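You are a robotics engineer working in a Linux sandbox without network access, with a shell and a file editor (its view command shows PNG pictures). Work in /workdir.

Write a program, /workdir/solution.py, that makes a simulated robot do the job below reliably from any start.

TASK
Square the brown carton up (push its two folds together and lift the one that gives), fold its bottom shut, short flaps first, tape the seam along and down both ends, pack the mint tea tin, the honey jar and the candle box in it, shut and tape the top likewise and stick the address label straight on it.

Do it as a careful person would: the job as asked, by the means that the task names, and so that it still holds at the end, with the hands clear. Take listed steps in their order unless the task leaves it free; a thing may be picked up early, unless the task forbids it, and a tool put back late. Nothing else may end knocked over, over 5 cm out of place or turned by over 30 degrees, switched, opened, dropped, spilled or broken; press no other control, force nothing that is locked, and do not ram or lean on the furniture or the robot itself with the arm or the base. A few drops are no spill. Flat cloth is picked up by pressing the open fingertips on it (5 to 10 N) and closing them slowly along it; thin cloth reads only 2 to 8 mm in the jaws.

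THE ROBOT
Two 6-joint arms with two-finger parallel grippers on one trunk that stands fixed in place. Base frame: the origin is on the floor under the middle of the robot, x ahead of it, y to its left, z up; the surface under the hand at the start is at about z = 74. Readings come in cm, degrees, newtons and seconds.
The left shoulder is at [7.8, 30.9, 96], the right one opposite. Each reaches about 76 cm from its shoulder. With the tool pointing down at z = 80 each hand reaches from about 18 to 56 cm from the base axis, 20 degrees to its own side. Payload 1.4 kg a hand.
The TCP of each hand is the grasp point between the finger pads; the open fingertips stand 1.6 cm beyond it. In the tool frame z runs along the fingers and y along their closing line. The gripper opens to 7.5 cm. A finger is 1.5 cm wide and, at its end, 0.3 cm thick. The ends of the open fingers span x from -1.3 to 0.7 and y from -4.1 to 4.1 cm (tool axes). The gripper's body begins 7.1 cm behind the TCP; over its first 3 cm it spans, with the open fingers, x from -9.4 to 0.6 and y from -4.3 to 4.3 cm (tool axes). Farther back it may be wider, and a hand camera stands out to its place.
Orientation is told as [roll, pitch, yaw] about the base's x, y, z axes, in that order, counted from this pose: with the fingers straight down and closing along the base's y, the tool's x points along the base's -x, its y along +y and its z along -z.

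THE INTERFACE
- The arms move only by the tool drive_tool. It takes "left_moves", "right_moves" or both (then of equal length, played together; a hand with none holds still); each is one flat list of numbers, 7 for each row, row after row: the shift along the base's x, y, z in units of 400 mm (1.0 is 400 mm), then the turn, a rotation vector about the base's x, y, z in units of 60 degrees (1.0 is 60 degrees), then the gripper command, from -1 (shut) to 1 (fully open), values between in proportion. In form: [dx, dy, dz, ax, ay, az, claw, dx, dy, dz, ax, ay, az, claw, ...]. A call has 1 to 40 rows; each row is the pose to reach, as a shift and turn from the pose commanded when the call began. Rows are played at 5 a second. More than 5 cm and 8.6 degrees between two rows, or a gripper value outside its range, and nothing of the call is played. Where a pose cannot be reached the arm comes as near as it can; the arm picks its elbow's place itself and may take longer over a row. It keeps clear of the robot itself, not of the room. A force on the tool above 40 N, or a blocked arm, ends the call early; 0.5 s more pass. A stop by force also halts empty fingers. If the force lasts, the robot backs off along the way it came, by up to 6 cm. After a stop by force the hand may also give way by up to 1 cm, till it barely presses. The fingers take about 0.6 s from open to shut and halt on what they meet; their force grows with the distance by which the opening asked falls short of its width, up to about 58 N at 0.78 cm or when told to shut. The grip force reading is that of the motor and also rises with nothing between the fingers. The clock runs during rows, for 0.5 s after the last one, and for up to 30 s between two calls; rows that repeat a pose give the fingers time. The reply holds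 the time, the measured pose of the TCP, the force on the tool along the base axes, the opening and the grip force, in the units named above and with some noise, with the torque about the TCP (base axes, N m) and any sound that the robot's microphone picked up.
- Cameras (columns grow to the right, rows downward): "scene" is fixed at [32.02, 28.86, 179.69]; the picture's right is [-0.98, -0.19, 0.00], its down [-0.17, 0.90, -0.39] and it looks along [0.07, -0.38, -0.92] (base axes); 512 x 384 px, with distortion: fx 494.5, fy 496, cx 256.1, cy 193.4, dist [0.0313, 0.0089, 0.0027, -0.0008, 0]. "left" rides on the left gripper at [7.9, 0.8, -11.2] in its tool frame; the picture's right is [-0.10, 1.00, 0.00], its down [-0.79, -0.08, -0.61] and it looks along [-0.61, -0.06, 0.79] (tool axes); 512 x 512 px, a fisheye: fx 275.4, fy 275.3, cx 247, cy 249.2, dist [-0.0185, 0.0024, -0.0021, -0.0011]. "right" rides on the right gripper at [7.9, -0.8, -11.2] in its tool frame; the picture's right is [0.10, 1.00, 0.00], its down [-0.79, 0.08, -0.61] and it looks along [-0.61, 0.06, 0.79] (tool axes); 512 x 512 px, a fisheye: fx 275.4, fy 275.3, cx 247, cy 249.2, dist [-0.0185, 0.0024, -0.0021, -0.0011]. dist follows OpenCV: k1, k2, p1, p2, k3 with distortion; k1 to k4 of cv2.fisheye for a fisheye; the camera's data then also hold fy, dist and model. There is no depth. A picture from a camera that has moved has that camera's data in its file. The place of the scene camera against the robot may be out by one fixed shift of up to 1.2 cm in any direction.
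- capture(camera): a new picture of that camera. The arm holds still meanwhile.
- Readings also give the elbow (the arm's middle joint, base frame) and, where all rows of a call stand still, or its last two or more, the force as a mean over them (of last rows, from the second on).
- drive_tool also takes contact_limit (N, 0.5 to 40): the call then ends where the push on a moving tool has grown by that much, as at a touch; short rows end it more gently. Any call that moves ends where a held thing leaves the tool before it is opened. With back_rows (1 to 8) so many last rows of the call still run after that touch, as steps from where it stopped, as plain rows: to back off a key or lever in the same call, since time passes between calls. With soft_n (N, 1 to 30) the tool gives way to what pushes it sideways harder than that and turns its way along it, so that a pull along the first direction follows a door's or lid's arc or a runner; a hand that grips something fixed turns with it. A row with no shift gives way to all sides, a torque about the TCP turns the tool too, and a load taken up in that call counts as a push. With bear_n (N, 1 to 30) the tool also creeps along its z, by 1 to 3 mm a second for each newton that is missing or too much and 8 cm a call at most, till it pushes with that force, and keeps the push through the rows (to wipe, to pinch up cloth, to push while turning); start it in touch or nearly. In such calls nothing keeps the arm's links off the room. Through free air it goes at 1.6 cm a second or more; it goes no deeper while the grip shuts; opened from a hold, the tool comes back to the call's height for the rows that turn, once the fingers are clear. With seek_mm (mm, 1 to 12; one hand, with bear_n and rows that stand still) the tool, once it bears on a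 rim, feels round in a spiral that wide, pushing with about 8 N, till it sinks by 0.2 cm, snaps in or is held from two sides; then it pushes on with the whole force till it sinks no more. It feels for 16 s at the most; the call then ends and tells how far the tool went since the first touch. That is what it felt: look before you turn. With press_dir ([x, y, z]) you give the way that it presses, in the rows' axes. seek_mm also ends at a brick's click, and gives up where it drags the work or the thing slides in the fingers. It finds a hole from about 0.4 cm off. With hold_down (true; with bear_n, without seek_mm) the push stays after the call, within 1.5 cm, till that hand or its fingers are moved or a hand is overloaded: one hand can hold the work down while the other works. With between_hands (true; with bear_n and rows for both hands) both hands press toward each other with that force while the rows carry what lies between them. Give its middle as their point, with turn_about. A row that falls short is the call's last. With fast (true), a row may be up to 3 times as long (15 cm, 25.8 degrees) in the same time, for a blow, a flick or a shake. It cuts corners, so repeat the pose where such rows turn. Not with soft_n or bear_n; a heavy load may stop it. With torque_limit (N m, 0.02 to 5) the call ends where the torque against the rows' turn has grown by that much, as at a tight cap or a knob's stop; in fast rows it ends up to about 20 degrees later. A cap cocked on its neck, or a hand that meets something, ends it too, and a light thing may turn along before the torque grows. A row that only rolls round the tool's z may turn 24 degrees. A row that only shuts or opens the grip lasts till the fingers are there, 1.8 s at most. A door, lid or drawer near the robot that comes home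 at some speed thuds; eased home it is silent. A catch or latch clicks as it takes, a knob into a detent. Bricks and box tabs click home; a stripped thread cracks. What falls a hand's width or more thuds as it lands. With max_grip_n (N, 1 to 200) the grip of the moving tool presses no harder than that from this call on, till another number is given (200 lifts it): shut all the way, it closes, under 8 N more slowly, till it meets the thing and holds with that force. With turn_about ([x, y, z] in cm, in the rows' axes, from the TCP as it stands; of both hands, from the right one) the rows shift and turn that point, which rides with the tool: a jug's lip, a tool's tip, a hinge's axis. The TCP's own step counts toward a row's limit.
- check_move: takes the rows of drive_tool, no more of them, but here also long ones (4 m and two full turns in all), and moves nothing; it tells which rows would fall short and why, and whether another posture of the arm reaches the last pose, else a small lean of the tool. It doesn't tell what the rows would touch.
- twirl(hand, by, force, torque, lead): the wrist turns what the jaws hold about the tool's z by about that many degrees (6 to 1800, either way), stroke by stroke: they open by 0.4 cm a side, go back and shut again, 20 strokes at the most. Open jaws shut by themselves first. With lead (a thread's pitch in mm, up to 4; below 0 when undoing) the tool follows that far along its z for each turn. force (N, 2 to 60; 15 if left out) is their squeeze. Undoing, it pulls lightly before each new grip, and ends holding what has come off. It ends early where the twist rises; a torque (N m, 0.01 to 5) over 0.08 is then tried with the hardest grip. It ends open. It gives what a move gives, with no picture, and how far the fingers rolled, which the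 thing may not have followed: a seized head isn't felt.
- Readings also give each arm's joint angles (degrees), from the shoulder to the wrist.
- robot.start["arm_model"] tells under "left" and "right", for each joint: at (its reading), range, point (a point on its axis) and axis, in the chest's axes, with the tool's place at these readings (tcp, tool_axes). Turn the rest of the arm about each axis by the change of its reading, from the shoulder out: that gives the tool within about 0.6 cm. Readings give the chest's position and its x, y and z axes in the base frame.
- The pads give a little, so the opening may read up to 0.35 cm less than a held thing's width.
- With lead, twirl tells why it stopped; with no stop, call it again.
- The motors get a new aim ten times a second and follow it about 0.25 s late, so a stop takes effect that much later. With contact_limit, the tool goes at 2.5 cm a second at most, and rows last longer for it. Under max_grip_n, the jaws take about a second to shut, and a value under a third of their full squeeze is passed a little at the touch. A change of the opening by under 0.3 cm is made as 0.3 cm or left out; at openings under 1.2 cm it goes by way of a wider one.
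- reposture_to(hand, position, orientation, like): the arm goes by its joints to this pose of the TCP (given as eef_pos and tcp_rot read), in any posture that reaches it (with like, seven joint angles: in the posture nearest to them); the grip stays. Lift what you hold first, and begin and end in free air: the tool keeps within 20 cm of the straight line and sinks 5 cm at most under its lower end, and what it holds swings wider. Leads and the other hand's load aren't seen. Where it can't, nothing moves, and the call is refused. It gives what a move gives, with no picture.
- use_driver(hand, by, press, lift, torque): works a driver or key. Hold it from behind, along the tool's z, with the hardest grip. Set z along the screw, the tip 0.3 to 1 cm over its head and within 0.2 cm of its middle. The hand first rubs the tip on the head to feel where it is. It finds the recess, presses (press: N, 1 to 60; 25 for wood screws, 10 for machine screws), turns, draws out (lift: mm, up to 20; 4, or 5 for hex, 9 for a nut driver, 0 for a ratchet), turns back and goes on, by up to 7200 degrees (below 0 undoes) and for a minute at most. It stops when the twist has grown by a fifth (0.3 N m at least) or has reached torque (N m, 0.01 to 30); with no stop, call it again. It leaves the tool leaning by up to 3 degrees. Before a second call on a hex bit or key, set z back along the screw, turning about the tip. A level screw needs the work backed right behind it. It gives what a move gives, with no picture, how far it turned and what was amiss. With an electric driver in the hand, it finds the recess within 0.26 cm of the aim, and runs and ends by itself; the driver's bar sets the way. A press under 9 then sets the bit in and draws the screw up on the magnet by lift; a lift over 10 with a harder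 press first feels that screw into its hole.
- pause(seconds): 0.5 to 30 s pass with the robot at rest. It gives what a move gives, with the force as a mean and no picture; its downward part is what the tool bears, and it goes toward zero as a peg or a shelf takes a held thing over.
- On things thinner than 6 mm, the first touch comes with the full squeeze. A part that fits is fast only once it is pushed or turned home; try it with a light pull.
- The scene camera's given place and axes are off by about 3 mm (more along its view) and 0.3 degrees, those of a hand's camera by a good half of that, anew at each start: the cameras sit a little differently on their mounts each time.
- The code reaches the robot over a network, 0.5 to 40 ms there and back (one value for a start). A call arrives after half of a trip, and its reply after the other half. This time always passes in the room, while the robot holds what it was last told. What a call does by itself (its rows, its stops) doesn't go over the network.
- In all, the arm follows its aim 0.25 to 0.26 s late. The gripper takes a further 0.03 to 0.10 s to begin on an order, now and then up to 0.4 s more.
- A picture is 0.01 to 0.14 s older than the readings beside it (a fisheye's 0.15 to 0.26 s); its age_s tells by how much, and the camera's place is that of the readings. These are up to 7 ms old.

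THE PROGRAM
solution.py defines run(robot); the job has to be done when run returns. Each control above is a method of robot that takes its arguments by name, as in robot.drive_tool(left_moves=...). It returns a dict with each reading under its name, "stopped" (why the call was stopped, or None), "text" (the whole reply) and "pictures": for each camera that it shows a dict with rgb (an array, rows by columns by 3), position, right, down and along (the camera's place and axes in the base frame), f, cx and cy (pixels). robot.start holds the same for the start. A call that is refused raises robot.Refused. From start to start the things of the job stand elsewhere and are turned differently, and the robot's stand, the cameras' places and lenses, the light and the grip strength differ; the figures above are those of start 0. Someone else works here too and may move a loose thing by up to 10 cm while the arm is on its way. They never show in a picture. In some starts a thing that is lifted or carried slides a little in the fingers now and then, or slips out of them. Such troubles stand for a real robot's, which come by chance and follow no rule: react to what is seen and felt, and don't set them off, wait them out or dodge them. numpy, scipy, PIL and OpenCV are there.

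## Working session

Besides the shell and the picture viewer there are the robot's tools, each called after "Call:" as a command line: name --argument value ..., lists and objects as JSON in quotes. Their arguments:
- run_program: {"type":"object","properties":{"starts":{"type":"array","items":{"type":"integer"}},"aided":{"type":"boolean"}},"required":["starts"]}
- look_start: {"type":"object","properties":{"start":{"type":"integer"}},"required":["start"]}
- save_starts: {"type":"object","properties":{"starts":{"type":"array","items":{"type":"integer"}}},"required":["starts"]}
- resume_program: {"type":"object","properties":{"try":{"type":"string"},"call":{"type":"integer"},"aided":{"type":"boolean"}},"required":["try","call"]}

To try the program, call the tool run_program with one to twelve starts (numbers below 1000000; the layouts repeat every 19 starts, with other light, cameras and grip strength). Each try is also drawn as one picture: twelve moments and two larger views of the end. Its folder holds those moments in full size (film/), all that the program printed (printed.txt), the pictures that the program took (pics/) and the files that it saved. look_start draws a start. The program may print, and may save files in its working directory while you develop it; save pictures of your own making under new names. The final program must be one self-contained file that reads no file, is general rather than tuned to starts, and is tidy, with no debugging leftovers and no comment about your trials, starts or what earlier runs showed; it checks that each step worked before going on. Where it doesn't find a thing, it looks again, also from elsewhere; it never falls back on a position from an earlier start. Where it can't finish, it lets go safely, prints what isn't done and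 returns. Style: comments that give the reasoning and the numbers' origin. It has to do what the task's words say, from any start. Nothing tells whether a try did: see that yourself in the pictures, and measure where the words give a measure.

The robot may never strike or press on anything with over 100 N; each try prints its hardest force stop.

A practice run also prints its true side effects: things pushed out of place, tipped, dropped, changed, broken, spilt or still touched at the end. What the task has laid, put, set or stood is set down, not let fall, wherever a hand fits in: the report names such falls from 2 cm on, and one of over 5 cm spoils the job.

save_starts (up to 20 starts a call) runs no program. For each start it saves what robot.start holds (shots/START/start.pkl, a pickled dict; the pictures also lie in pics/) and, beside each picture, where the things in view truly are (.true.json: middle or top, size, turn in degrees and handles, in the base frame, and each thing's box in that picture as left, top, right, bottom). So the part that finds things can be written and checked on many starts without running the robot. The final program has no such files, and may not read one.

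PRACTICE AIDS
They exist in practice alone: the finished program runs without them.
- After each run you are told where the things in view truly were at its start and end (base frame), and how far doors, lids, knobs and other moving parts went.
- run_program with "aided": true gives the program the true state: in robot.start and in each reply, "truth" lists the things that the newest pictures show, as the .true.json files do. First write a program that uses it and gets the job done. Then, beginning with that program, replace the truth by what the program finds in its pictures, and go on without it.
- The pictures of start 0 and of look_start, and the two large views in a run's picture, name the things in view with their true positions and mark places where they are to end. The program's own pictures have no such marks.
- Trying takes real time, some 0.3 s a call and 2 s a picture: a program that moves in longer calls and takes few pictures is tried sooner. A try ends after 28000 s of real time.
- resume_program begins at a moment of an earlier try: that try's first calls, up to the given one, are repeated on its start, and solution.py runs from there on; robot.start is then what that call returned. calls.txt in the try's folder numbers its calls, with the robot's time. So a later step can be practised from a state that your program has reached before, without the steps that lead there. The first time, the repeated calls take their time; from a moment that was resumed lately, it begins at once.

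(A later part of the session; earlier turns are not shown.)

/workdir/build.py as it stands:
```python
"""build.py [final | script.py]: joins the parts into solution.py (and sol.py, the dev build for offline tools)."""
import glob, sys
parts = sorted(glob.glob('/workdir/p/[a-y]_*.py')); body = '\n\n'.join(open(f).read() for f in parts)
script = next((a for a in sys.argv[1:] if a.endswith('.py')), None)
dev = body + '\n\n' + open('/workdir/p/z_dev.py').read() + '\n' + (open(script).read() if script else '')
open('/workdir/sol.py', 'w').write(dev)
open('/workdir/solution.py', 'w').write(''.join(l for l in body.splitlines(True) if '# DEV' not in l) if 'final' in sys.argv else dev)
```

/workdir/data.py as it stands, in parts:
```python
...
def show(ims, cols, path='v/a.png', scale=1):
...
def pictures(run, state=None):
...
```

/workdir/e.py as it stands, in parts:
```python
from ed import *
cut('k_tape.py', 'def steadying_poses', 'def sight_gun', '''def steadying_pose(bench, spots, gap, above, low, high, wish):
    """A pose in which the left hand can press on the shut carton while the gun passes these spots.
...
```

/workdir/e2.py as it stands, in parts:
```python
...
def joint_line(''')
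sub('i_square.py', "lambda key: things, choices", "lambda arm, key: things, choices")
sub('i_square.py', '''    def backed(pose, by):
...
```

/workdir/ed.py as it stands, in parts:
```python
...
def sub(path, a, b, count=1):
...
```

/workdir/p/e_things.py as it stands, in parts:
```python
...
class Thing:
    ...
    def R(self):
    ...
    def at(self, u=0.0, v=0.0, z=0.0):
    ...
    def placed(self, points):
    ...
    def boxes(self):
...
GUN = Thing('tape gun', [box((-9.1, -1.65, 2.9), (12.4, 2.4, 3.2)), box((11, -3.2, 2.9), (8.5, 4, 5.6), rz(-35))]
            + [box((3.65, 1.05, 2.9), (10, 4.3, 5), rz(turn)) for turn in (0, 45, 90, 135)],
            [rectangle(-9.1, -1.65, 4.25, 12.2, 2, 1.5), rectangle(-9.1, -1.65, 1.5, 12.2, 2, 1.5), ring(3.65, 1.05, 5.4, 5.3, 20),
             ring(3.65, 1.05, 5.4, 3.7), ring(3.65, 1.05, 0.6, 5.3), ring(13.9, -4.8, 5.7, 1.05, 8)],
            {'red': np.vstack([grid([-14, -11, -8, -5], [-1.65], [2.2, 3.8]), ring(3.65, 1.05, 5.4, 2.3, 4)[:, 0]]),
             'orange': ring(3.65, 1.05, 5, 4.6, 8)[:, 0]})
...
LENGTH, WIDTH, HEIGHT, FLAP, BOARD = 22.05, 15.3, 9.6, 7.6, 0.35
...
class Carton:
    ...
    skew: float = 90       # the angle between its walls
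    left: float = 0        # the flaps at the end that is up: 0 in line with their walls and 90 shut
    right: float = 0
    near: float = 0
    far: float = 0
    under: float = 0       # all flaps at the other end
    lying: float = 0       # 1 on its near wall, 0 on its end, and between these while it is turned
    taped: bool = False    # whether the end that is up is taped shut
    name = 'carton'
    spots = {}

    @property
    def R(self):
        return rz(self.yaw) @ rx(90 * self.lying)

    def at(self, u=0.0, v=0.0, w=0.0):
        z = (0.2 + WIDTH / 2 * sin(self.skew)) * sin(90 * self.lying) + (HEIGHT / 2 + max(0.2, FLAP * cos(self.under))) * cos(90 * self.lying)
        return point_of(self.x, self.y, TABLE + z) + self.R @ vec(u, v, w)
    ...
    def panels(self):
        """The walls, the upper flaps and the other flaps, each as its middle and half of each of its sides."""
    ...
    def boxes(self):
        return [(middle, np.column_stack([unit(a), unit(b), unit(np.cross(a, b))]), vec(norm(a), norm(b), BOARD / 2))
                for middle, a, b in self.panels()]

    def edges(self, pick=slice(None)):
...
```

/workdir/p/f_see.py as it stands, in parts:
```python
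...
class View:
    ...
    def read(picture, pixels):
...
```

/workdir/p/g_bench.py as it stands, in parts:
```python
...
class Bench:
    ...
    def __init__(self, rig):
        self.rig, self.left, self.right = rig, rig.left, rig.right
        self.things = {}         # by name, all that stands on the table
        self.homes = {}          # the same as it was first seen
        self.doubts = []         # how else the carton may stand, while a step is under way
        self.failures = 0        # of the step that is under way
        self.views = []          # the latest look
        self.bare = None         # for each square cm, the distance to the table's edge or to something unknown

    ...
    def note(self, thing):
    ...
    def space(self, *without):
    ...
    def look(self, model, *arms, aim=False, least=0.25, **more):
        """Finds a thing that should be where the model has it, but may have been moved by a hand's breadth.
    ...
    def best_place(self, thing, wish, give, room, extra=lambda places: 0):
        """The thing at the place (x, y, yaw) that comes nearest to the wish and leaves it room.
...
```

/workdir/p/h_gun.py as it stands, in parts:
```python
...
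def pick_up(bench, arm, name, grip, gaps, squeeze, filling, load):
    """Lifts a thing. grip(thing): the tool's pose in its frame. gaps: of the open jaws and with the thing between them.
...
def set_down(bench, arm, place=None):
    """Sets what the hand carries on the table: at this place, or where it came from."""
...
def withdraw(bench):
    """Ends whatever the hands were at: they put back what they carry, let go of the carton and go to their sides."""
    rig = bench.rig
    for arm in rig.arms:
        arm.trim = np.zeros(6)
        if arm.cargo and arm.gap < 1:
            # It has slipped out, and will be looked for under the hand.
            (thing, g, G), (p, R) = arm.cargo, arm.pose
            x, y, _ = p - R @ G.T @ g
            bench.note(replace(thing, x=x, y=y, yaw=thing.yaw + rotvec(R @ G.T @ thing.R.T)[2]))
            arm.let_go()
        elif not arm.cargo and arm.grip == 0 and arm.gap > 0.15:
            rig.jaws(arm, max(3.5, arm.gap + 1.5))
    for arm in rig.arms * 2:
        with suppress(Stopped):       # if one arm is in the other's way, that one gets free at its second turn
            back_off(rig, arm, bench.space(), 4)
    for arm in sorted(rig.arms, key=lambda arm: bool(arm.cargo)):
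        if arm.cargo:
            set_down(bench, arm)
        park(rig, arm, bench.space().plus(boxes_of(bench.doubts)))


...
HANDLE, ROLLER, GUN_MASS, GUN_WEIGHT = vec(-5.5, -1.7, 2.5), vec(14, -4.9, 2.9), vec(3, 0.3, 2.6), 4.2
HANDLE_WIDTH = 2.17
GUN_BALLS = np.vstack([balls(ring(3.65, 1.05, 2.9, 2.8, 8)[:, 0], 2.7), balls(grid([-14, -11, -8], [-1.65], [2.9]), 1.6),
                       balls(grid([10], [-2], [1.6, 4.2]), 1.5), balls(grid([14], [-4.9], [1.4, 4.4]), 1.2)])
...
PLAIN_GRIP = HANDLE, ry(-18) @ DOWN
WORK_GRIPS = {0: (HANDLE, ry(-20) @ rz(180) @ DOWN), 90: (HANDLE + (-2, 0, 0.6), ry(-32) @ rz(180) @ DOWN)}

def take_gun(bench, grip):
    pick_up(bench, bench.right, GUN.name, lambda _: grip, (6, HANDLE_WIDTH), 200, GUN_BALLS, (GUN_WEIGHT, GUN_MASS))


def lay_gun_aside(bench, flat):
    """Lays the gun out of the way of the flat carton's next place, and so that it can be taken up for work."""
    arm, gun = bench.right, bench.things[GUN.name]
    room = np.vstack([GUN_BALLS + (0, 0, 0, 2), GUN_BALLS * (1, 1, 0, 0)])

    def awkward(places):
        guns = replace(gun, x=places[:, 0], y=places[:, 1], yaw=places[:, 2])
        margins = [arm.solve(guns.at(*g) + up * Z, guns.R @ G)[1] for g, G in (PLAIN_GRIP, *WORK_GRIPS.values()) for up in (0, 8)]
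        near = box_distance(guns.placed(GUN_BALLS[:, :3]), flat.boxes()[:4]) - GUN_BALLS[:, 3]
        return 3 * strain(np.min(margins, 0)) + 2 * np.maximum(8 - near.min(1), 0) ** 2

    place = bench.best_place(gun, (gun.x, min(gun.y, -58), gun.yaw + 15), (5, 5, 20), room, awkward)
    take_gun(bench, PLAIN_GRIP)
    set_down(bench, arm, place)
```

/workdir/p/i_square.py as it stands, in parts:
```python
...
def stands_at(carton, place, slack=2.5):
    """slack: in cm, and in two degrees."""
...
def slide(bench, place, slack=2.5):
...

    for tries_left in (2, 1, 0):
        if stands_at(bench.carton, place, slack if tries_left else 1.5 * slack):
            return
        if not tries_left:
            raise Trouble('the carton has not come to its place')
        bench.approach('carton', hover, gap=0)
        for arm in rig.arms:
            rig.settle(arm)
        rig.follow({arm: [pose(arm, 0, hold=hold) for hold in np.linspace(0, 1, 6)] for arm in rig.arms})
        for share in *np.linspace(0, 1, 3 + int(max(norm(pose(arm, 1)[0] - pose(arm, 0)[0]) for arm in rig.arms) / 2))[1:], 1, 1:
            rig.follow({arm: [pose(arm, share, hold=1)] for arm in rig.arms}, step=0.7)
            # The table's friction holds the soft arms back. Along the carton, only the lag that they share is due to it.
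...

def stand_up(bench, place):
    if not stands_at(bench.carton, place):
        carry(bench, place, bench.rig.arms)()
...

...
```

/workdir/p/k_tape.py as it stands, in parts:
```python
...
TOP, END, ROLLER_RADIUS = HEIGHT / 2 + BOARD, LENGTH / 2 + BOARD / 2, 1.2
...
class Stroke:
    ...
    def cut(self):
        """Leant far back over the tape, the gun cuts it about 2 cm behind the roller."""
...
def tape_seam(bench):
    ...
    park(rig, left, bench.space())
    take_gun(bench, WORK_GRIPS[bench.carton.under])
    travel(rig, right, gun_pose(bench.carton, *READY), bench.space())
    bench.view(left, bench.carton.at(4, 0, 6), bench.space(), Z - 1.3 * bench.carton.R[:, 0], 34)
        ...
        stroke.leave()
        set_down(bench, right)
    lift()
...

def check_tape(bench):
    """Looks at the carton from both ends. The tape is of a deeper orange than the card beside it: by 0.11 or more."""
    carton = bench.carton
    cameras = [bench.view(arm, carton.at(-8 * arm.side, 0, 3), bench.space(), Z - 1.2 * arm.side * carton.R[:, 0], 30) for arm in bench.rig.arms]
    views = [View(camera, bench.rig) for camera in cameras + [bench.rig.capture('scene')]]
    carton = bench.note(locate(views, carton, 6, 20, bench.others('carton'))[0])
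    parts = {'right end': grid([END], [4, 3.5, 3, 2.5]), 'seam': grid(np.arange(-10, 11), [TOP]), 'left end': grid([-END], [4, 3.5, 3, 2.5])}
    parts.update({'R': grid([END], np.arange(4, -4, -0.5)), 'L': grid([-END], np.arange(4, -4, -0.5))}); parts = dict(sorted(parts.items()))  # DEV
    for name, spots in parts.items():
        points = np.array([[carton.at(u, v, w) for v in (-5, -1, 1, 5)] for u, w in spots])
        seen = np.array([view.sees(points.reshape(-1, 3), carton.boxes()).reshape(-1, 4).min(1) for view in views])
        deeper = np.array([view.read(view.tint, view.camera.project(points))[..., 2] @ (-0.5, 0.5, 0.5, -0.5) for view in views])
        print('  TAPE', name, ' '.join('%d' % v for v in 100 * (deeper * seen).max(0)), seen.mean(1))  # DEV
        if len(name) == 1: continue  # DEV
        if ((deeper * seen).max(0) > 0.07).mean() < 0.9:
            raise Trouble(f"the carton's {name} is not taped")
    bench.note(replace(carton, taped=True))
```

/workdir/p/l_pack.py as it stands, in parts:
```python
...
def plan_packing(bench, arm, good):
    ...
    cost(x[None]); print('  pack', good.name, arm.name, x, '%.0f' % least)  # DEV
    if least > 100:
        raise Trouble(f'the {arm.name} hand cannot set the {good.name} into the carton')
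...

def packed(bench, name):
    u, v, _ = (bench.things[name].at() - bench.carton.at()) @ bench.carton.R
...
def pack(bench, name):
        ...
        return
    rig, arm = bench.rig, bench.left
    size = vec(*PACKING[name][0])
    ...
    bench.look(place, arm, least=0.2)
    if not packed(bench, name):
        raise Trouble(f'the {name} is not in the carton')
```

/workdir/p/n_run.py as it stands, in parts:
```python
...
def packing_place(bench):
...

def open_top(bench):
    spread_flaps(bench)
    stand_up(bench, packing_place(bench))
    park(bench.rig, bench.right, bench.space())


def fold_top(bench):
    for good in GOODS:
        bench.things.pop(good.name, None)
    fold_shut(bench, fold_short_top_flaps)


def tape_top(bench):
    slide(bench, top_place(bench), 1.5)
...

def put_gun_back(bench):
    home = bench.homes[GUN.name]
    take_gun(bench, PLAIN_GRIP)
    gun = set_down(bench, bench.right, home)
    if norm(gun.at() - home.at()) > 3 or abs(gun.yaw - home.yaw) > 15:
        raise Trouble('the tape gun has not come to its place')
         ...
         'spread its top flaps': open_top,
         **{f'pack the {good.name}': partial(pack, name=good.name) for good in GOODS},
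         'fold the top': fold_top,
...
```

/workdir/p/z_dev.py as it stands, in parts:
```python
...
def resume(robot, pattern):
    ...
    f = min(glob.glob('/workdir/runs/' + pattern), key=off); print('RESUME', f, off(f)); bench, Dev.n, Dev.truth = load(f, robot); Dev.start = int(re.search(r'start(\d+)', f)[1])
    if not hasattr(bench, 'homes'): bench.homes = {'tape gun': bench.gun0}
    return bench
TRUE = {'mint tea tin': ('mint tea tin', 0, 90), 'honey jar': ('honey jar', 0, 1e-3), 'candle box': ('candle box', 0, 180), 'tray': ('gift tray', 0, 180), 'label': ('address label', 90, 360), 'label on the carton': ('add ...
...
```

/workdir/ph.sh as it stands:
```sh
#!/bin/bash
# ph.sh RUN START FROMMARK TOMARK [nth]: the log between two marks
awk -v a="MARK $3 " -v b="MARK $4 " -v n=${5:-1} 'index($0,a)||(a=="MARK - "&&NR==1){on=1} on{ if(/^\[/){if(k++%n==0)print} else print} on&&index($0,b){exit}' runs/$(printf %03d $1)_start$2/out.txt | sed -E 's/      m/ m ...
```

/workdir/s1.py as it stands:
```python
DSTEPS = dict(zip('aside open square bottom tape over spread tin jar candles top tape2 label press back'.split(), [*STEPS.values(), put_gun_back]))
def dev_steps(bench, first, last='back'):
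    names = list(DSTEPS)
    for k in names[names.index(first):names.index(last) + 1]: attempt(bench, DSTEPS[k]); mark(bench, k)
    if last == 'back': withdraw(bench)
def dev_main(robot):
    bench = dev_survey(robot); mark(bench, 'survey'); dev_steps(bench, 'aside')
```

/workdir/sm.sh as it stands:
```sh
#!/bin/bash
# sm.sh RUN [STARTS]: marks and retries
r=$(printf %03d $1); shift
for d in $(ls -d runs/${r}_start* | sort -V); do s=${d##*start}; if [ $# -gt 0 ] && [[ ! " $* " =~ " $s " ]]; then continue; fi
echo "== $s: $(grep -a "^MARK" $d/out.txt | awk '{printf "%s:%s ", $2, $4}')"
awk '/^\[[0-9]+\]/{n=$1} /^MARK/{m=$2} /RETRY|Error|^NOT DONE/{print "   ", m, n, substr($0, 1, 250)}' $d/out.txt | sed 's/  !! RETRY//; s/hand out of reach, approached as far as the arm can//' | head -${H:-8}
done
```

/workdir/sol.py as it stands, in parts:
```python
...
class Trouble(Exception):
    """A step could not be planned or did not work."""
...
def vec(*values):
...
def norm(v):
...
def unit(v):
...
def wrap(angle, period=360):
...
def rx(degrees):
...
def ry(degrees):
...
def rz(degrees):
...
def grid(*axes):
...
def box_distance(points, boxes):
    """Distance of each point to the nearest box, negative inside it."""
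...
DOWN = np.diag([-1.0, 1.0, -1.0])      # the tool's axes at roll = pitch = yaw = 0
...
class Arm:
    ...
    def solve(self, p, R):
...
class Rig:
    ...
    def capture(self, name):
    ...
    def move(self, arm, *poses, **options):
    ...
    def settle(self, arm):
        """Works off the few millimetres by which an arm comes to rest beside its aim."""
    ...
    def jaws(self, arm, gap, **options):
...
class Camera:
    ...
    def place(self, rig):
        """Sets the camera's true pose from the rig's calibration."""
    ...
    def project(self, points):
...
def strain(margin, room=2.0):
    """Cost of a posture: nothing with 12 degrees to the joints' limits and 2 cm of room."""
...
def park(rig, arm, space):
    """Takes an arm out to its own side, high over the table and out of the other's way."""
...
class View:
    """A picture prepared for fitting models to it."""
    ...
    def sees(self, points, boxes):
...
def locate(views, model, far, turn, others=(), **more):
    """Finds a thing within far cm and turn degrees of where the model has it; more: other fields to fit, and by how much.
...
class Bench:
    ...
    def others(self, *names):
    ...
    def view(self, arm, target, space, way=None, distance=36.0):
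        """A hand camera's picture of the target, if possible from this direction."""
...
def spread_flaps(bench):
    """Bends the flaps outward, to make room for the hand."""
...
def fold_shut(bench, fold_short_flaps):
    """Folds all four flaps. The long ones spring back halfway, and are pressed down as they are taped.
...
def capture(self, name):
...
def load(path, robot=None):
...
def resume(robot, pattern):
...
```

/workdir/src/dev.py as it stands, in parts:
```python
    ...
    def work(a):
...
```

```bash
cd /workdir && cat > e1.py <<'EOF'
from ed import *
sub('h_gun.py', '''        if arm.cargo and arm.gap < 1:
''', '''        if arm.cargo:
            rig.jaws(arm, 0)
        if arm.cargo and arm.gap < 1:
''')
s = open('p/h_gun.py').read(); s = s[:s.index('def take_gun')] + '''def take_gun(bench, grip):
    pick_up(bench, bench.right, GUN.name, grip, (6, HANDLE_WIDTH), 200, GUN_BALLS, (GUN_WEIGHT, GUN_MASS))


def move_gun(bench, place):
    """Lays the gun at this place, with a grip as near to the plain one as the arm can take both here and there."""
    arm = bench.right

    def there(gun, slack):
        return max(norm(gun.at() - place.at()), abs(wrap(gun.yaw - place.yaw)) / 3) < slack

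    def grip(gun):
        aside, lean, flip = np.vstack([grid(range(-40, 41, 5), (-18, -30, -42), [0]), grid(range(-40, 41, 5), (-18, -4, 10), [180])]).T
        g, G = HANDLE + 0.03 * abs(aside)[:, None] * Z, rx(aside) @ ry(lean) @ rz(flip) @ DOWN
        margins = [arm.solve(now.placed(g) + up * Z, now.R @ G)[1] for now in (gun, place) for up in (0, 8)]
        best = np.argmin(strain(np.min(margins, 0)) + abs(aside) + abs(lean + 18) / 6 + flip / 90)
        return g[best], G[best]

    if not there(bench.things[GUN.name], 2):
        take_gun(bench, grip)
        if not there(set_down(bench, arm, place), 3.5):
            raise Trouble('the tape gun has not come to its place')


def lay_gun_aside(bench, flat):
    """Lays the gun out of the way of the flat carton's next place, and so that it can be taken up for work."""
    arm, gun = bench.right, bench.homes[GUN.name]
    room = np.vstack([GUN_BALLS + (0, 0, 0, 2), GUN_BALLS * (1, 1, 0, 0)])

    def awkward(places):
        guns = replace(gun, x=places[:, 0], y=places[:, 1], yaw=places[:, 2])
        margins = [arm.solve(guns.at(*g) + up * Z, guns.R @ G)[1] for g, G in (PLAIN_GRIP, *WORK_GRIPS.values()) for up in (0, 8)]
        near = box_distance(guns.placed(GUN_BALLS[:, :3]), flat.boxes()[:4]) - GUN_BALLS[:, 3]
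        return 3 * strain(np.min(margins, 0)) + 2 * np.maximum(8 - near.min(1), 0) ** 2

    bench.gun_place = bench.best_place(gun, (gun.x, min(gun.y, -58), gun.yaw + 15), (5, 5, 20), room, awkward)
    move_gun(bench, bench.gun_place)
'''
open('p/h_gun.py', 'w').write(s)
sub('g_bench.py', '''        self.doubts = []         #''', '''        self.gun_place = None    # where the tape gun lies between its uses
        self.doubts = []         #''')
sub('k_tape.py', '''    take_gun(bench, WORK_GRIPS[bench.carton.under])
''', '''    move_gun(bench, bench.gun_place)
    take_gun(bench, lambda _: WORK_GRIPS[bench.carton.under])
''')
sub('k_tape.py', 'set_down(bench, right)', 'set_down(bench, right, bench.gun_place)')
cut('n_run.py', 'def put_gun_back', 'STEPS = ', '''def put_gun_back(bench):
    move_gun(bench, bench.homes[GUN.name])


''')
sub('z_dev.py', '''    if not hasattr(bench, 'homes'): bench.homes = {'tape gun': bench.gun0}
''', '''    if not hasattr(bench, 'gun_place'): bench.gun_place = bench.things['tape gun']
''')
# contents ride with the carton
sub('e_things.py', '''    name = 'carton'
''', '''    contents: tuple = ()   # boxes that fill what is packed, in its own frame
    name = 'carton'
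''')
sub('e_things.py', '''        return [(middle, np.column_stack([unit(a), unit(b), unit(np.cross(a, b))]), vec(norm(a), norm(b), BOARD / 2))
                for middle, a, b in self.panels()]
''', '''        board = [(middle, np.column_stack([unit(a), unit(b), unit(np.cross(a, b))]), vec(norm(a), norm(b), BOARD / 2))
                 for middle, a, b in self.panels()]
        return board + [(self.at(*centre), self.R @ R, half) for centre, R, half in self.contents]
''')
cut('l_pack.py', 'def packed(', '    rig, arm = bench.rig, bench.left', '''def put_in(bench, name):
''')
sub('l_pack.py', '''    rig.settle(arm)
    rig.move(arm, *way[::-1], step=1.2)''', '''    rig.settle(arm)
    if not stands_at(bench.carton, bench.look(bench.carton, arm)):
        raise Trouble('the carton has been moved')
    rig.move(arm, *way[::-1], step=1.2)''')
sub('l_pack.py', '''    if not packed(bench, name):
        raise Trouble(f'the {name} is not in the carton')
''', '''

def pack(bench, name, place):
    """Packs a good into the carton, which has to stand at this place. From then on the good counts as part of the carton."""
    def inside():
        u, v, _ = (bench.things[name].at() - bench.carton.at()) @ bench.carton.R
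        return abs(u) < LENGTH / 2 and abs(v) < WIDTH / 2

    if bench.failures:
        bench.look(bench.things[name], bench.left, aim=True, least=0.2)
    if not inside():
        stand_up(bench, place, 4)
        park(bench.rig, bench.right, bench.space())
        put_in(bench, name)
    if not inside():
        raise Trouble(f'the {name} is not in the carton')
    carton = bench.carton
    filling = [((centre - carton.at()) @ carton.R, carton.R.T @ R, half) for centre, R, half in bench.things.pop(name).boxes()]
    bench.note(replace(carton, contents=(*carton.contents, *filling)))
''')
sub('i_square.py', '''def stand_up(bench, place):
    if not stands_at(bench.carton, place):''', '''def stand_up(bench, place, slack=2.5):
    if not stands_at(bench.carton, place, slack):''')
cut('n_run.py', 'def open_top', 'def tape_top', '''def open_top(bench):
    spread_flaps(bench)
    stand_up(bench, packing_place(bench))


def fold_top(bench):
    # From here on the fingers bear on the flaps over the goods, and need not keep clear of those.
    bench.note(replace(bench.carton, contents=()))
    fold_shut(bench, fold_short_top_flaps)


''')
sub('n_run.py', "partial(pack, name=good.name)", "lambda bench, name=good.name: pack(bench, name, packing_place(bench))")
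EOF
python3 e1.py; grep -n "partial\|def wrap" -A1 p/*.py | head; grep -n "boxes()\[" p/*.py | cut -c1-140; sed -n 75,164p p/f_see.py
```

```text
p/a_base.py:10:from functools import partial
p/a_base.py-11-
--
p/a_base.py:60:def wrap(angle, period=360):
p/a_base.py-61-    return (angle + period / 2) % period - period / 2
p/h_gun.py:117:        near = box_distance(guns.placed(GUN_BALLS[:, :3]), flat.boxes()[:4]) - GUN_BALLS[:, 3]
p/i_square.py:179:                    loose = [now.boxes()[4 + (SHORT + LONG).index(name)] for name in SHORT + LONG if name not in self.name
p/i_square.py:319:                work = () if up else state(carton, x[0], share).boxes()[:7]
p/j_flaps.py:111:    covering = [replace(bench.carton, near=angle).boxes()[6] for angle in (50, 70, 90)]

def peak(candidates, scores):
    """The middle of the candidates that score nearly best."""
    return candidates[scores >= scores.max() - 0.05 * np.ptp(scores)].mean(0)


def colour_score(views, thing):
    if not thing.spots:
        return 0
    points = thing.placed(np.vstack(list(thing.spots.values())))
    tints = np.vstack([[TINTS[name]] * len(own) for name, own in thing.spots.items()])
    match, seen = sum(np.array(view.tint_match(points, tints)) for view in views)
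    return (match / (seen + 1)).mean(-1)


def edge_score(views, model, boxes, blur, samples):
    """A function that tells for an array of models how well the edges are found that are in sight as this one stands.

    A score of 0.5 means that most of them are.
    """
    seen = np.array([view.sees(model.edges()[0], boxes + model.boxes()) > 0.9 for view in views])
    pick = np.random.default_rng(0).permutation(np.flatnonzero(seen.any(0)))[:samples]
    seen = seen[:, pick]

    def score(models):
        points, directions = np.broadcast_arrays(*models.edges(pick))
        found = [view.edge_match(points[:, own], directions[:, own], blur).sum(1) for view, own in zip(views, seen) if own.any()]
        return sum(found, np.zeros(len(points))) / max(seen.sum(), 12)

    return score


def vary(model, reach, score, tries):
    """The model with the fields named in reach changed, by no more than that, so that its score is highest."""
    now, span = vec(*[getattr(model, name) for name in reach]), vec(*reach.values())
    best, least = search(lambda x: -score(replace(model, **dict(zip(reach, x.T)))), now - span, now + span, tries, 3)
    return replace(model, **dict(zip(reach, best))), -least


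def locate(views, model, far, turn, others=(), **more):
    """Finds a thing within far cm and turn degrees of where the model has it; more: other fields to fit, and by how much.

    Returns the fitted model and its score.
    """
    boxes, guesses = boxes_of(others), [model]
    radius = norm((model.edges()[0] - model.at())[:, :2]).max()
    if far > 2:
        steps, turns = np.arange(-far, far, 1.3), np.linspace(-turn, turn, 1 + 2 * round(turn * radius / 90))
        places = grid(model.x + steps, model.y + steps, model.yaw + turns)
        by_edges, scores = edge_score(views, model, boxes, 5, 50), []
        for part in np.array_split(places, 1 + len(places) // 3000):
            models = replace(model, x=part[:, 0], y=part[:, 1], yaw=part[:, 2])
            # A thing does not stand in another one: the tin's lid is as golden as the jar's.
            scores.append((colour_score(views, models) if model.spots else by_edges(models)) - (box_distance(models.at(0, 0, 4), boxes) < 1))
        scores, guesses = np.concatenate(scores), []
        # Creases and print look much like edges, so the best few places all get a closer look.
        for _ in range(2 if model.spots else 5):
            x, y, yaw = places[scores.argmax()]
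            guesses.append(replace(model, x=x, y=y, yaw=yaw))
            scores[norm(places[:, :2] - (x, y)) < 3] = -9
    reach, fits = dict(x=2, y=2, yaw=min(turn, 200 / radius), **more), []
    for guess in guesses:
        points = guess.edges()[0]
        near = sorted(views, key=lambda view: -view.sees(points, boxes).mean() / norm(view.camera.p - guess.at()))[:6]
        by_edges = edge_score(near, guess, boxes, 3.5, 70)
        guess = vary(guess, reach, lambda models: by_edges(models) + colour_score(near, models) / 2, 700)[0]
        guess, score = vary(guess, {name: span * 0.3 for name, span in reach.items()}, edge_score(near, guess, boxes, 2, 120), 150)
        fits.append((score + colour_score(near, replace(guess, x=vec(guess.x))), guess, near))
    _, model, near = max(fits, key=lambda fit: fit[0])
    return vary(model, {name: span * 0.12 for name, span in reach.items()}, edge_score(near, model, boxes, 1, 400), 100)


def flap_angle(views, carton, name, low, high):
    """The angle in this range at which the pictures show the flap's edges best, and its score."""
    panel = 4 + (SHORT + LONG).index(name)
    angles = np.arange(low, high + 1, 1.5)
    points, directions = replace(carton, **{name: angles}).edges(CARTON_MARKS[:, 0] == panel)
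    boxes = [solid for i, solid in enumerate(carton.boxes()) if i != panel]
    others = np.delete(carton.panels(), panel, 0)
    outlines = others[:, None, 0] + rectangle(0, 0, 0, 2, 2, 0.1)[:, 0, :2] @ others[:, 1:]
    found = seen = 0
    for view in views:
        # An edge counts for little where another panel explains it.
        worth = cv2.polylines(np.ones_like(view.free), np.int32(view.camera.project(outlines) + 0.5), True, 0.3, 5)
        weights = view.sees(points.reshape(-1, 3), boxes).reshape(len(angles), -1) * view.read(worth, view.camera.project(points))
        found, seen = found + (view.edge_match(points, directions, 2) * weights).sum(1), seen + weights.sum(1)
    score = found / np.maximum(seen, 0.4 * len(views) * points.shape[1])
    # Where the pictures show little, the angle that was expected is the likelier one.
    best = (score + 0.12 * np.exp(-((angles - getattr(carton, name)) / 15) ** 2)).argmax()
    return angles[best], score[best]
```

```bash
cd /workdir && cat > e1.py <<'EOF'
from ed import *
sub('a_base.py', 'from functools import partial\n', '')
sub('l_pack.py', 'if least > 100:', 'if least > 100 + 30 * bench.failures:')
sub('l_pack.py', 'stand_up(bench, place, 4)', 'stand_up(bench, place, 4 - bench.failures / 2)')
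s = open('p/k_tape.py').read(); s = s[:s.index('def check_tape')] + '''def check_tape(bench):
    """Looks at the carton from both ends. The tape is deeper in colour than the card on both its sides, or else it shines."""
    carton, space = bench.carton, bench.space()
    # The right camera cannot get round to face its end, and looks from the near side.
    cameras = [bench.view(bench.left, carton.at(-8, 0, 3), space, carton.R @ (-1.2, 0, 1), 30),
               bench.view(bench.right, carton.at(9, 0, 3), space, carton.R @ (1.3, -0.8, 0.8), 26), bench.rig.capture('scene')]
    views = [View(camera, bench.rig) for camera in cameras]
    carton = bench.note(locate(views, carton, 6, 20, bench.others('carton'))[0])
    parts = {'right end': grid([END], [3.5, 3, 2.5, 2]), 'seam': grid(np.arange(-10, 11), [TOP]), 'left end': grid([-END], [3.5, 3, 2.5, 2])}
    parts.update({'R': grid([END], np.arange(4, -4, -0.5)), 'L': grid([-END], np.arange(4, -4, -0.5))}); parts = dict(sorted(parts.items()))  # DEV
    for name, spots in parts.items():
        points = np.array([[carton.at(u, v, w) for v in (-4.5, -0.8, 0.8, 4.5)] for u, w in spots])
        seen = np.array([view.sees(points.reshape(-1, 3), carton.boxes()).reshape(-1, 4).min(1) for view in views])
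        tints = np.array([view.read(view.tint, view.camera.project(points)) for view in views])
        beyond = tints[:, :, [1, 2]] - tints[:, :, [0, 3]]
        shows = (np.maximum(beyond @ (0, 1, 1), beyond[..., 0]).min(-1) * seen).max(0)
        print('  TAPE', name, ' '.join('%d' % v for v in 100 * shows), seen.mean(1))  # DEV
        if len(name) == 1: continue  # DEV
        if (shows > 0.12).mean() < 0.75:
            raise Trouble(f"the carton's {name} is not taped")
    bench.note(replace(carton, taped=True))
'''
open('p/k_tape.py', 'w').write(s)
EOF
python3 e1.py; python3 build.py s1.py; (python3 t2.py 0 9 > /tmp/a.txt 2>&1 & python3 t2.py 7 18; wait; cat /tmp/a.txt); grep -a "TAPE seam" runs/109_start3/out.txt
```

```text
7 42s  @36,-32,-86(4) @42,-65,24(11) asid| @36,-32,-85(5) 17/7 open| @38,-22,-58(17) 29 9 5 12 3 squa| @38,-22,-57(18) 5 3/2 bott| @37,-20,-58(17) 0 0 tape| @38,-21,-58(17) 0 @34,-15,-51(7) 3 over| @34,-15,-50(7) 1/1 spre| @34,-15,-51(7) 1 tin| @34,-15,-50(7) 3 jar| @34,-15,-50(7) 13 cand| 2/7 top| @37,-16,-59(34) 0 13 6/1 tape| 39 2035 labe| 1 pres| back|
18 46s  @41,-22,-84(0) @37,-60,10(1) asid| @41,-22,-85(0) 13/8 open| @38,-24,-59(4) 13 14 3 17 2 squa| @38,-21,-61(4) 10 4/2 bott| @38,-24,-60(4) 0 1 1/1 tape| @38,-24,-59(4) 0 @36,-13,-56(0) 3 over| @37,-13,-55(0) 1/1 spre| @37,-13,-55(0) 1 tin| @37,-13,-55(0) 3 jar| @37,-12,-56(0) 12 cand| 3/9 top| @40,-14,-57(10) 0 99 1/1 tape| 2 2003 labe| 1 pres| back|
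0 41s  @40,-30,-89(2) @42,-63,18(2) asid| @41,-30,-89(2) 12/2 open| @38,-21,-56(0) 12 8 6 9 4 squa| @38,-20,-56(0) 4 2/2 bott| @38,-21,-56(0) 0 0 tape| @38,-21,-56(0) 0 @36,-16,-56(11) 3 over| @36,-16,-57(10) 1/1 spre| @36,-16,-57(11) 1 tin| @36,-16,-56(10) 5 jar| @36,-16,-55(10) 92 cand| 3/6 top| @38,-16,-55(6) 0 1 0/0 tape| 4 2002 labe| 1 pres| back|
9 45s  @37,-26,-91(0) @34,-63,9(0) asid| @37,-25,-92(0) 17/14 open| @36,-24,-59(14) 15 9 5 10 3 squa| @36,-24,-59(14) 5 3/2 bott| @36,-24,-58(14) 0 0 tape| @36,-24,-59(14) 0 @36,-13,-56(0) 3 over| @36,-13,-55(0) 0/1 spre| @36,-13,-55(0) 39 tin| @36,-13,-55(0) 3 jar| @36,-13,-55(0) 6 cand| 3/13 top| @37,-15,-59(62) 0 29 0/0 tape| 14 2013 labe| 1 pres| back|
  TAPE seam 54 53 54 53 54 54 55 54 54 55 55 56 55 54 27 1 2 1 2 2 4 [0.7 1.  0. ]
  TAPE seam 53 53 53 53 53 53 54 53 54 54 55 55 55 55 54 1 0 0 0 0 0 [0.7 1.  0. ]
  TAPE seam 51 52 51 52 52 53 53 53 53 54 54 54 0 0 3 35 54 54 54 54 53 [0.8 1.  0. ]
```

```bash
cd /workdir && cat > t7.py <<'EOF'
from data import *
ims = []
for n in (3, 2, 9):
    P = list(pictures(f'109_start{n}').values()); b = load(f'runs/109_start{n}/state_bottom.pkl')[0]
    calls = [int(m) for m in re.findall(r'\[(\d+)\][^\n]*\n  TAPE L', open(f'runs/109_start{n}/out.txt').read())]
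    for k in calls[:1]:
        cams = [c for c in P if k - 4 <= c.n <= k + 2]; views = [View(c, b.rig) for c in cams]
        carton = locate(views, replace(b.carton, near=90, far=90), 6, 20, b.others('carton'))[0]
        for name, spots in {'R': grid([END], np.arange(4, -4, -0.5)), 'seam': grid(np.arange(-10, 11), [TOP])}.items():
            points = np.array([[carton.at(u, v, w) for v in (-4.5, -0.8, 0.8, 4.5)] for u, w in spots])
            seen = np.array([view.sees(points.reshape(-1, 3), carton.boxes()).reshape(-1, 4).min(1) for view in views])
            tints = np.array([view.read(view.tint, view.camera.project(points)) for view in views])
            beyond = tints[:, :, [1, 2]] - tints[:, :, [0, 3]]
            print(n, name, ' '.join('%d' % v for v in 100 * (np.maximum(beyond @ (0, 1, 1), beyond[..., 0]).min(-1) * seen).max(0)))
        ims.append(cams[1].rgb[30:300, 80:420])
show(ims, 3)
EOF
python3 t7.py
```

```text
3 R 25 16 33 44 44 45 45 44 44 42 41 37 29 21 12 5
3 seam 73 72 72 72 74 73 74 74 73 74 74 74 73 72 6 6 7 8 8 9 11
2 R 38 14 17 21 20 14 14 16 18 20 20 20 17 11 5 2
2 seam 72 70 71 71 71 71 71 71 72 72 71 72 72 72 50 51 50 50 49 48 49
9 R 23 9 8 7 11 12 10 2 6 6 5 8 10 10 7 5
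9 seam 68 73 74 73 73 74 74 73 72 73 73 73 73 73 5 5 3 4 3 3 2
```

View /workdir/v/a.png

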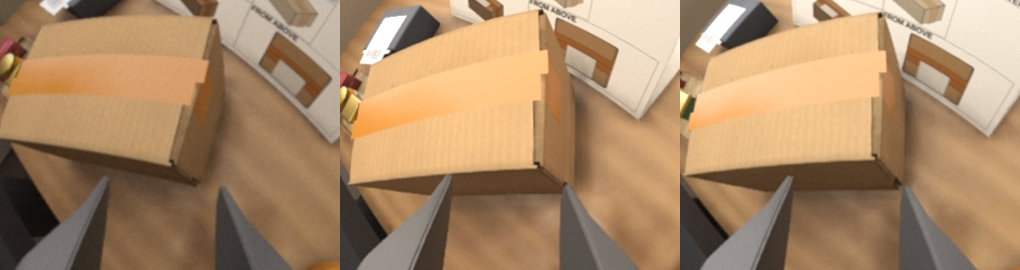

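```bash
cd /workdir && sed -i "s/print(n, name, .*/print(n, name, *[np.round(100 * np.median(b_[s_ > 0.5].min(1)[-7:] if name == 'seam' else b_[s_ > 0.5].min(1)[1:6], 0)) for b_, s_ in zip(beyond, seen) if s_.sum() > 3])/; s/for n in (3, 2, 9)/for n in (3, 2, 9, 6, 7, 4)/" t7.py && python3 t7.py
```

```text
3 R [-12.  15.  28.]
3 seam [-29.  19.  55.] [3. 7. 1.]
2 R [-3.  8.  9.]
2 seam [-28.  19.  54.] [ 2. -1.  2.] [-19.  16.  34.]
9 R [-5.  5.  2.]
9 seam [-28.  19.  55.] [ 3.  0. -2.]
6 R [-10.  16.  33.]
6 seam [-28.  19.  53.] [3. 6. 1.] [-25.  18.  45.]
7 R [1. 7. 7.]
7 seam [-31.  19.  56.] [ 7. -4. -5.]
4 R [-13.  17.  35.]
4 seam [-30.  16.  54.] [ 3. -6. -3.] [-26.  18.  47.]
```

```bash
cd /workdir && cat > e1.py <<'EOF'
from ed import *
sub('k_tape.py', 'The tape is deeper in colour than the card on both its sides, or else it shines."""', 'The tape is deeper in colour than the card on both its sides: by 0.7, or less in glare."""')
sub('k_tape.py', '''        beyond = tints[:, :, [1, 2]] - tints[:, :, [0, 3]]
        shows = (np.maximum(beyond @ (0, 1, 1), beyond[..., 0]).min(-1) * seen).max(0)
''', '''        shows = (((tints[:, :, [1, 2]] - tints[:, :, [0, 3]]) @ (0, 1, 1)).min(-1) * seen).max(0)
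''')
sub('k_tape.py', '(shows > 0.12).mean() < 0.75', '(shows > 0.1).mean() < 0.7')
sub('k_tape.py', '''    # The right camera cannot get round''', '''    park(bench.rig, bench.right, space)
    # The right camera cannot get round''')
EOF
python3 e1.py; python3 build.py s1.py; grep -a MARK runs/109_start6/out.txt; cat runs/109_start6/printed.txt; ls runs/109_start6/pics/*.png | wc -l; tail -2 runs/109_start6/calls.txt | cut -c1-200
cat > x1.py <<'EOF'
exec(open('/workdir/s1.py').read())
def dev_main(robot):
    bench = resume(robot, '109_start6/state_top.pkl'); dev_steps(bench, 'tape2')
EOF
python3 build.py x1.py
```

```text
MARK survey call 121 cpu 14 clock 134.1
MARK aside call 155 cpu 14 clock None
MARK open call 252 cpu 20 clock None
MARK square call 332 cpu 30 clock None
MARK bottom call 544 cpu 40 clock None
MARK tape call 893 cpu 50 clock None
MARK over call 969 cpu 57 clock None
MARK spread call 1071 cpu 64 clock 1104.6
MARK tin call 1111 cpu 66 clock None
MARK jar call 1149 cpu 67 clock None
MARK candles call 1191 cpu 69 clock None
MARK top call 1641 cpu 95 clock None
EXC
wall 2551 cpu 114
207
1997 2013.3 s check_move
1998 2018.1 s drive_tool
```

Call:
resume_program --try "109_start6" --call 1641 --aided true

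```text
start 6: the program ran to its end; ended at 1965 s after 358 calls; force stops 0; side effects: none; picture: runs/110_start6/film.png
truly, at the start (base frame, cm): mint tea tin middle [35.4, 23.8, 78.0], turned -97.0 degrees; brown carton inside top [45.4, -23.2, 81.8], turned -91.0 degrees; honey jar middle [34.5, 16.4, 77.8], turned -97.0 degrees; candle box middle [33.5, 9.1, 77.1], turned -7.0 degrees; address label middle [48.7, 3.5, 81.5], turned -83.0 degrees; brown carton left bottom flap middle [41.4, -19.6, 74.8], turned to 0.0 degrees (shut 90.0, open 0.0); brown carton front bottom flap middle [40.9, -23.1, 74.2], turned to 0.0 degrees (shut 90.0, open 0.0); brown carton left wall middle [49.6, -19.7, 74.8], turned to 2.0 degrees (shut 90.0, open 0.0); brown carton back bottom flap middle [40.7, -38.1, 75.1], turned to 0.0 degrees (shut 90.0, open 0.0); gift tray middle [34.5, 16.4, 74.7], turned -97.0 degrees; brown carton back wall middle [49.3, -38.2, 75.1], turned to 178.0 degrees (shut 90.0, open 0.0); brown carton left top flap middle [57.9, -19.9, 74.8], turned to 0.0 degrees (shut 90.0, open 0.0); brown carton front top flap middle [58.2, -23.4, 74.2], turned to 0.0 degrees (shut 90.0, open 0.0); label feeder middle [51.3, 3.8, 77.7], turned -83.0 degrees; brown carton back top flap middle [57.9, -38.4, 75.1], turned to 0.0 degrees (shut 90.0, open 0.0); leaflet middle [76.8, -26.5, 87.3], turned -93.0 degrees
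truly, at the end (base frame, cm): brown carton middle [45.4, -11.7, 79.0], turned -59.0 degrees; address label middle [36.0, -16.8, 84.0], turned -150.0 degrees; brown carton right top flap middle [42.6, -22.2, 82.9], turned to 97.5 degrees (shut 90.0, open 0.0); brown carton back top flap middle [35.7, -18.0, 83.8], turned to 90.2 degrees (shut 90.0, open 0.0); brown carton back wall middle [32.4, -19.9, 79.0], turned to 91.6 degrees (shut 90.0, open 0.0); brown carton right wall middle [44.6, -25.4, 79.0], turned to 88.4 degrees (shut 90.0, open 0.0); red tape gun middle [43.6, -63.2, 76.9], turned 5.0 degrees; brown carton front top flap middle [42.1, -13.6, 83.8], turned to 90.3 degrees (shut 90.0, open 0.0); brown carton left top flap middle [35.2, -9.4, 83.4], turned to 89.9 degrees (shut 90.0, open 0.0); gift tray middle [34.5, 16.4, 74.7], turned -97.0 degrees
truly, parts that move: brown carton left bottom flap turns from 90 (shut) to 0 (open) degrees: 0 at the start, 0 to 156.8 on the way, 89.7 at the end; brown carton front bottom flap turns from 90 (shut) to 0 (open) degrees: 0 at the start, -55.8 to 90.6 on the way, 90 at the end; brown carton left wall turns from 90 (shut) to 0 (open) degrees: 2 at the start, 2 to 135 on the way, 88.4 at the end; brown carton back bottom flap turns from 90 (shut) to 0 (open) degrees: 0 at the start, -50 to 90.6 on the way, 90 at the end; brown carton back wall turns from 90 (shut) to 0 (open) degrees: 178 at the start, 45 to 178 on the way, 91.6 at the end; brown carton left top flap turns from 90 (shut) to 0 (open) degrees: 0 at the start, -75.3 to 106.3 on the way, 89.9 at the end; brown carton front top flap turns from 90 (shut) to 0 (open) degrees: 0 at the start, -60.7 to 90.3 on the way, 90.3 at the end; brown carton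 back top flap turns from 90 (shut) to 0 (open) degrees: 0 at the start, -61.9 to 90.6 on the way, 90.2 at the end
wall 525 cpu 14
```

```bash
cd /workdir && ./sm.sh 110; grep -a "TAPE\|hand hold\|LOOK\|SIGHT\|label" runs/110_start6/out.txt | sed 's/      m/ m/g' | cut -c1-140; W=120 ./ph.sh 110 6 - tape2 | sed -n 5,24p | sed 's/[lrfB]t=[0-9]* //g'; python3 -c "
from data import *
P = list(pictures('110_start6').values()); L = [c for c in P if c.name == 'left']; 
k = int(re.findall(r'\[(\d+)\][^\n]*\n  TAPE L', open('runs/110_start6/out.txt').read())[0])
show([L[-1].rgb[:380], [c for c in P if c.name == 'right' and abs(c.n - k) < 3][0].rgb[:380]], 2)"
```

```text
== 6: tape2:1890 label:1937 press:1961 back:1995 
  LOOK carton 40.7 -14.8 -47.9 skew 92 moved 0.2 -0.2 0.6 score 0.52 err 0.1 0.1 0.0 0.1
  LOOK carton 38.6 -15.3 -59.4 skew 92 moved -0.3 0.1 -4.1 score 0.48 err -0.2 0.3 0.0 -0.4
  LOOK carton 38.8 -15.6 -58.7 skew 92 moved 0.2 -0.3 0.8 score 0.48 err 0.0 0.0 0.0 0.3
  LOOK carton 38.7 -15.5 -59.1 skew 92 moved -0.3 -0.0 -3.8 score 0.53 err -0.1 0.3 0.0 -0.1
  LOOK tape gun 40.5 -67.0 22.8  moved -0.0 0.0 -1.3 score 0.70 err -0.2 0.2 0.0 -0.2
  LOOK carton 39.0 -15.7 -58.7 skew 92 moved 0.4 -0.3 0.3 score 0.56 err 0.3 -0.0 0.0 0.3
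 m 63 c 4.3  hand hold the carton for the tape gun left [-6.  -0.   0.3 35.9  0. ] 0
 m 16 c 0.8  hand hold the carton for the tape gun left [ -9.    5.8 -45.2  73.5  58.6] 17
  SIGHT seam 0.0 0.0 roller [0.2 7.4] 0.58
  LOOK tape gun 40.7 -66.9 23.3  moved 0.2 0.1 -0.8 score 0.70 err -0.3 0.2 0.0 -0.7
  TAPE L 70 69 69 69 68 69 68 66 67 66 66 67 67 65 66 65 [1. 0. 0.]
  TAPE R 74 70 71 69 69 70 67 69 71 70 70 69 71 69 69 69 [0. 1. 0.]
  TAPE left end 69 69 69 68 [1. 0. 0.]
  TAPE right end 70 71 69 69 [0. 1. 0.]
  TAPE seam 69 69 70 70 71 71 71 72 72 72 71 73 72 72 72 50 54 54 55 56 58 [0.7 1.  0.7]
  LOOK carton 38.6 -15.3 -59.6 skew 92 moved -0.1 0.3 -1.5 score 0.43 err -0.2 0.4 0.0 -0.6
 m 29 c -0.7 m 28 c 0.5 m 31 c 2.2 m 22 c 9.0 m 22 c 2.6  label left [-19.2  -0.7  23.6] 30
 m 7 c -1.7 m 2 c -1.4 m -11 c -1.3 m 3 c 8.8 m 6 c 2.8  label right [-10.8  -0.8  13.2] 1174
  LOOK label 48.6 3.4 6.6  moved -0.1 -0.1 0.3 score 0.84 err -0.1 -0.1 0.0 -0.4
MARK label call 1937 cpu 13 clock 1905.0
  LOOK label on the carton 36.0 -16.8 -60.2  moved -0.2 -0.1 -0.6 score 0.92 err -0.0 0.0 0.0 -0.2
  LOOK label on the carton 36.0 -16.9 -60.3  moved -0.1 -0.1 -0.1 score 0.94 err -0.1 -0.0 0.0 -0.3
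  LOOK tape gun 40.9 -66.8 25.1  moved 0.2 0.1 1.9 score 0.67 err -0.1 0.3 0.0 1.1
  LOOK tape gun 43.4 -63.1 6.1  moved 0.2 -0.7 1.2 score 0.61 err -0.2 0.2 0.0 1.1
  tips left cost 0 [[0.35, -0.54, -0.77], [0.35, -0.54, -0.77]]
  tips right cost 1 [[0.16, 0.75, -0.64], [0.16, 0.75, -0.64]]
[1643] r 27.6 -45.4 103.7 e 0.1 0.2 0.1 | 46.1 -9.6 y-48
[1645] l 28.0 0.1 91.4 e -0.6 0.1 -0.3 | 46.1 -9.6 y-48
[1647] l 31.4 -4.5 79.0 e -0.4 0.3 -0.3 | 46.1 -9.6 y-48
[1649] r 49.5 -24.9 79.0 e -0.1 0.1 -0.2 | 46.1 -9.6 y-48
  LOOK carton 40.7 -14.8 -47.9 skew 92 moved 0.2 -0.2 0.6 score 0.52 err 0.1 0.1 0 0.1
[1654] l 31.4 -4.5 79.0 e -0.2 0.4 -0.3 | 46.1 -9.6 y-48
[1656] l 31.4 -4.5 79.0 e 0 0 0 | 46.1 -9.6 y-48
[1658] r 49.5 -24.9 79.0 e 0.4 0 0.1 | 46.1 -9.6 y-48
[1660] r 49.5 -24.9 79.0 e 0.3 0 0.1 | 46.1 -9.6 y-48
[1662] r 49.5 -24.9 79.0 e 0.2 0 0.1 | 46.1 -9.6 y-48
[1664] l 32.9 -6.2 79.0 e 0 -0.2 0.2 | r 48.5 -23.5 79.0 e -0.1 -0.3 0.2 | 46.1 -9.6 y-48
[1666] l 32.7 -6.1 79.0 e 0.1 -0.4 0.3 | r 47.5 -24.0 79.0 e 0.2 -0.4 0.1 | 46.1 -9.6 y-48
[1668] l 32.5 -6.0 79.0 e 0.2 -0.5 0.3 | r 46.5 -24.5 79.0 e 0 -0.4 0.2 | 45.4 -11.6 y-58
[1670] l 32.3 -5.9 79.0 e 0.3 -0.3 0.3 | r 45.5 -25.0 79.0 e 0 -0.2 0 | 45.2 -11.4 y-59
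[1672] l 32.3 -5.9 79.0 e 0.3 -0.3 0.3 | r 45.5 -25.0 79.0 e 0 -0.3 0 | 45.2 -11.4 y-59
[1674] l 32.3 -5.9 79.0 e 0.3 -0.2 0.3 | r 45.5 -25.0 79.0 e -0.1 -0.2 0 | 45.2 -11.4 y-59
[1676] l 31.2 -4.2 79.0 e 0.3 -0.3 0.2 | r 46.7 -26.6 79.0 e -0.4 0 0.1 | 45.2 -11.4 y-59
[1678] l 32.9 -5.0 97.1 e -0.1 0.3 -0.3 | 45.2 -11.4 y-59
```

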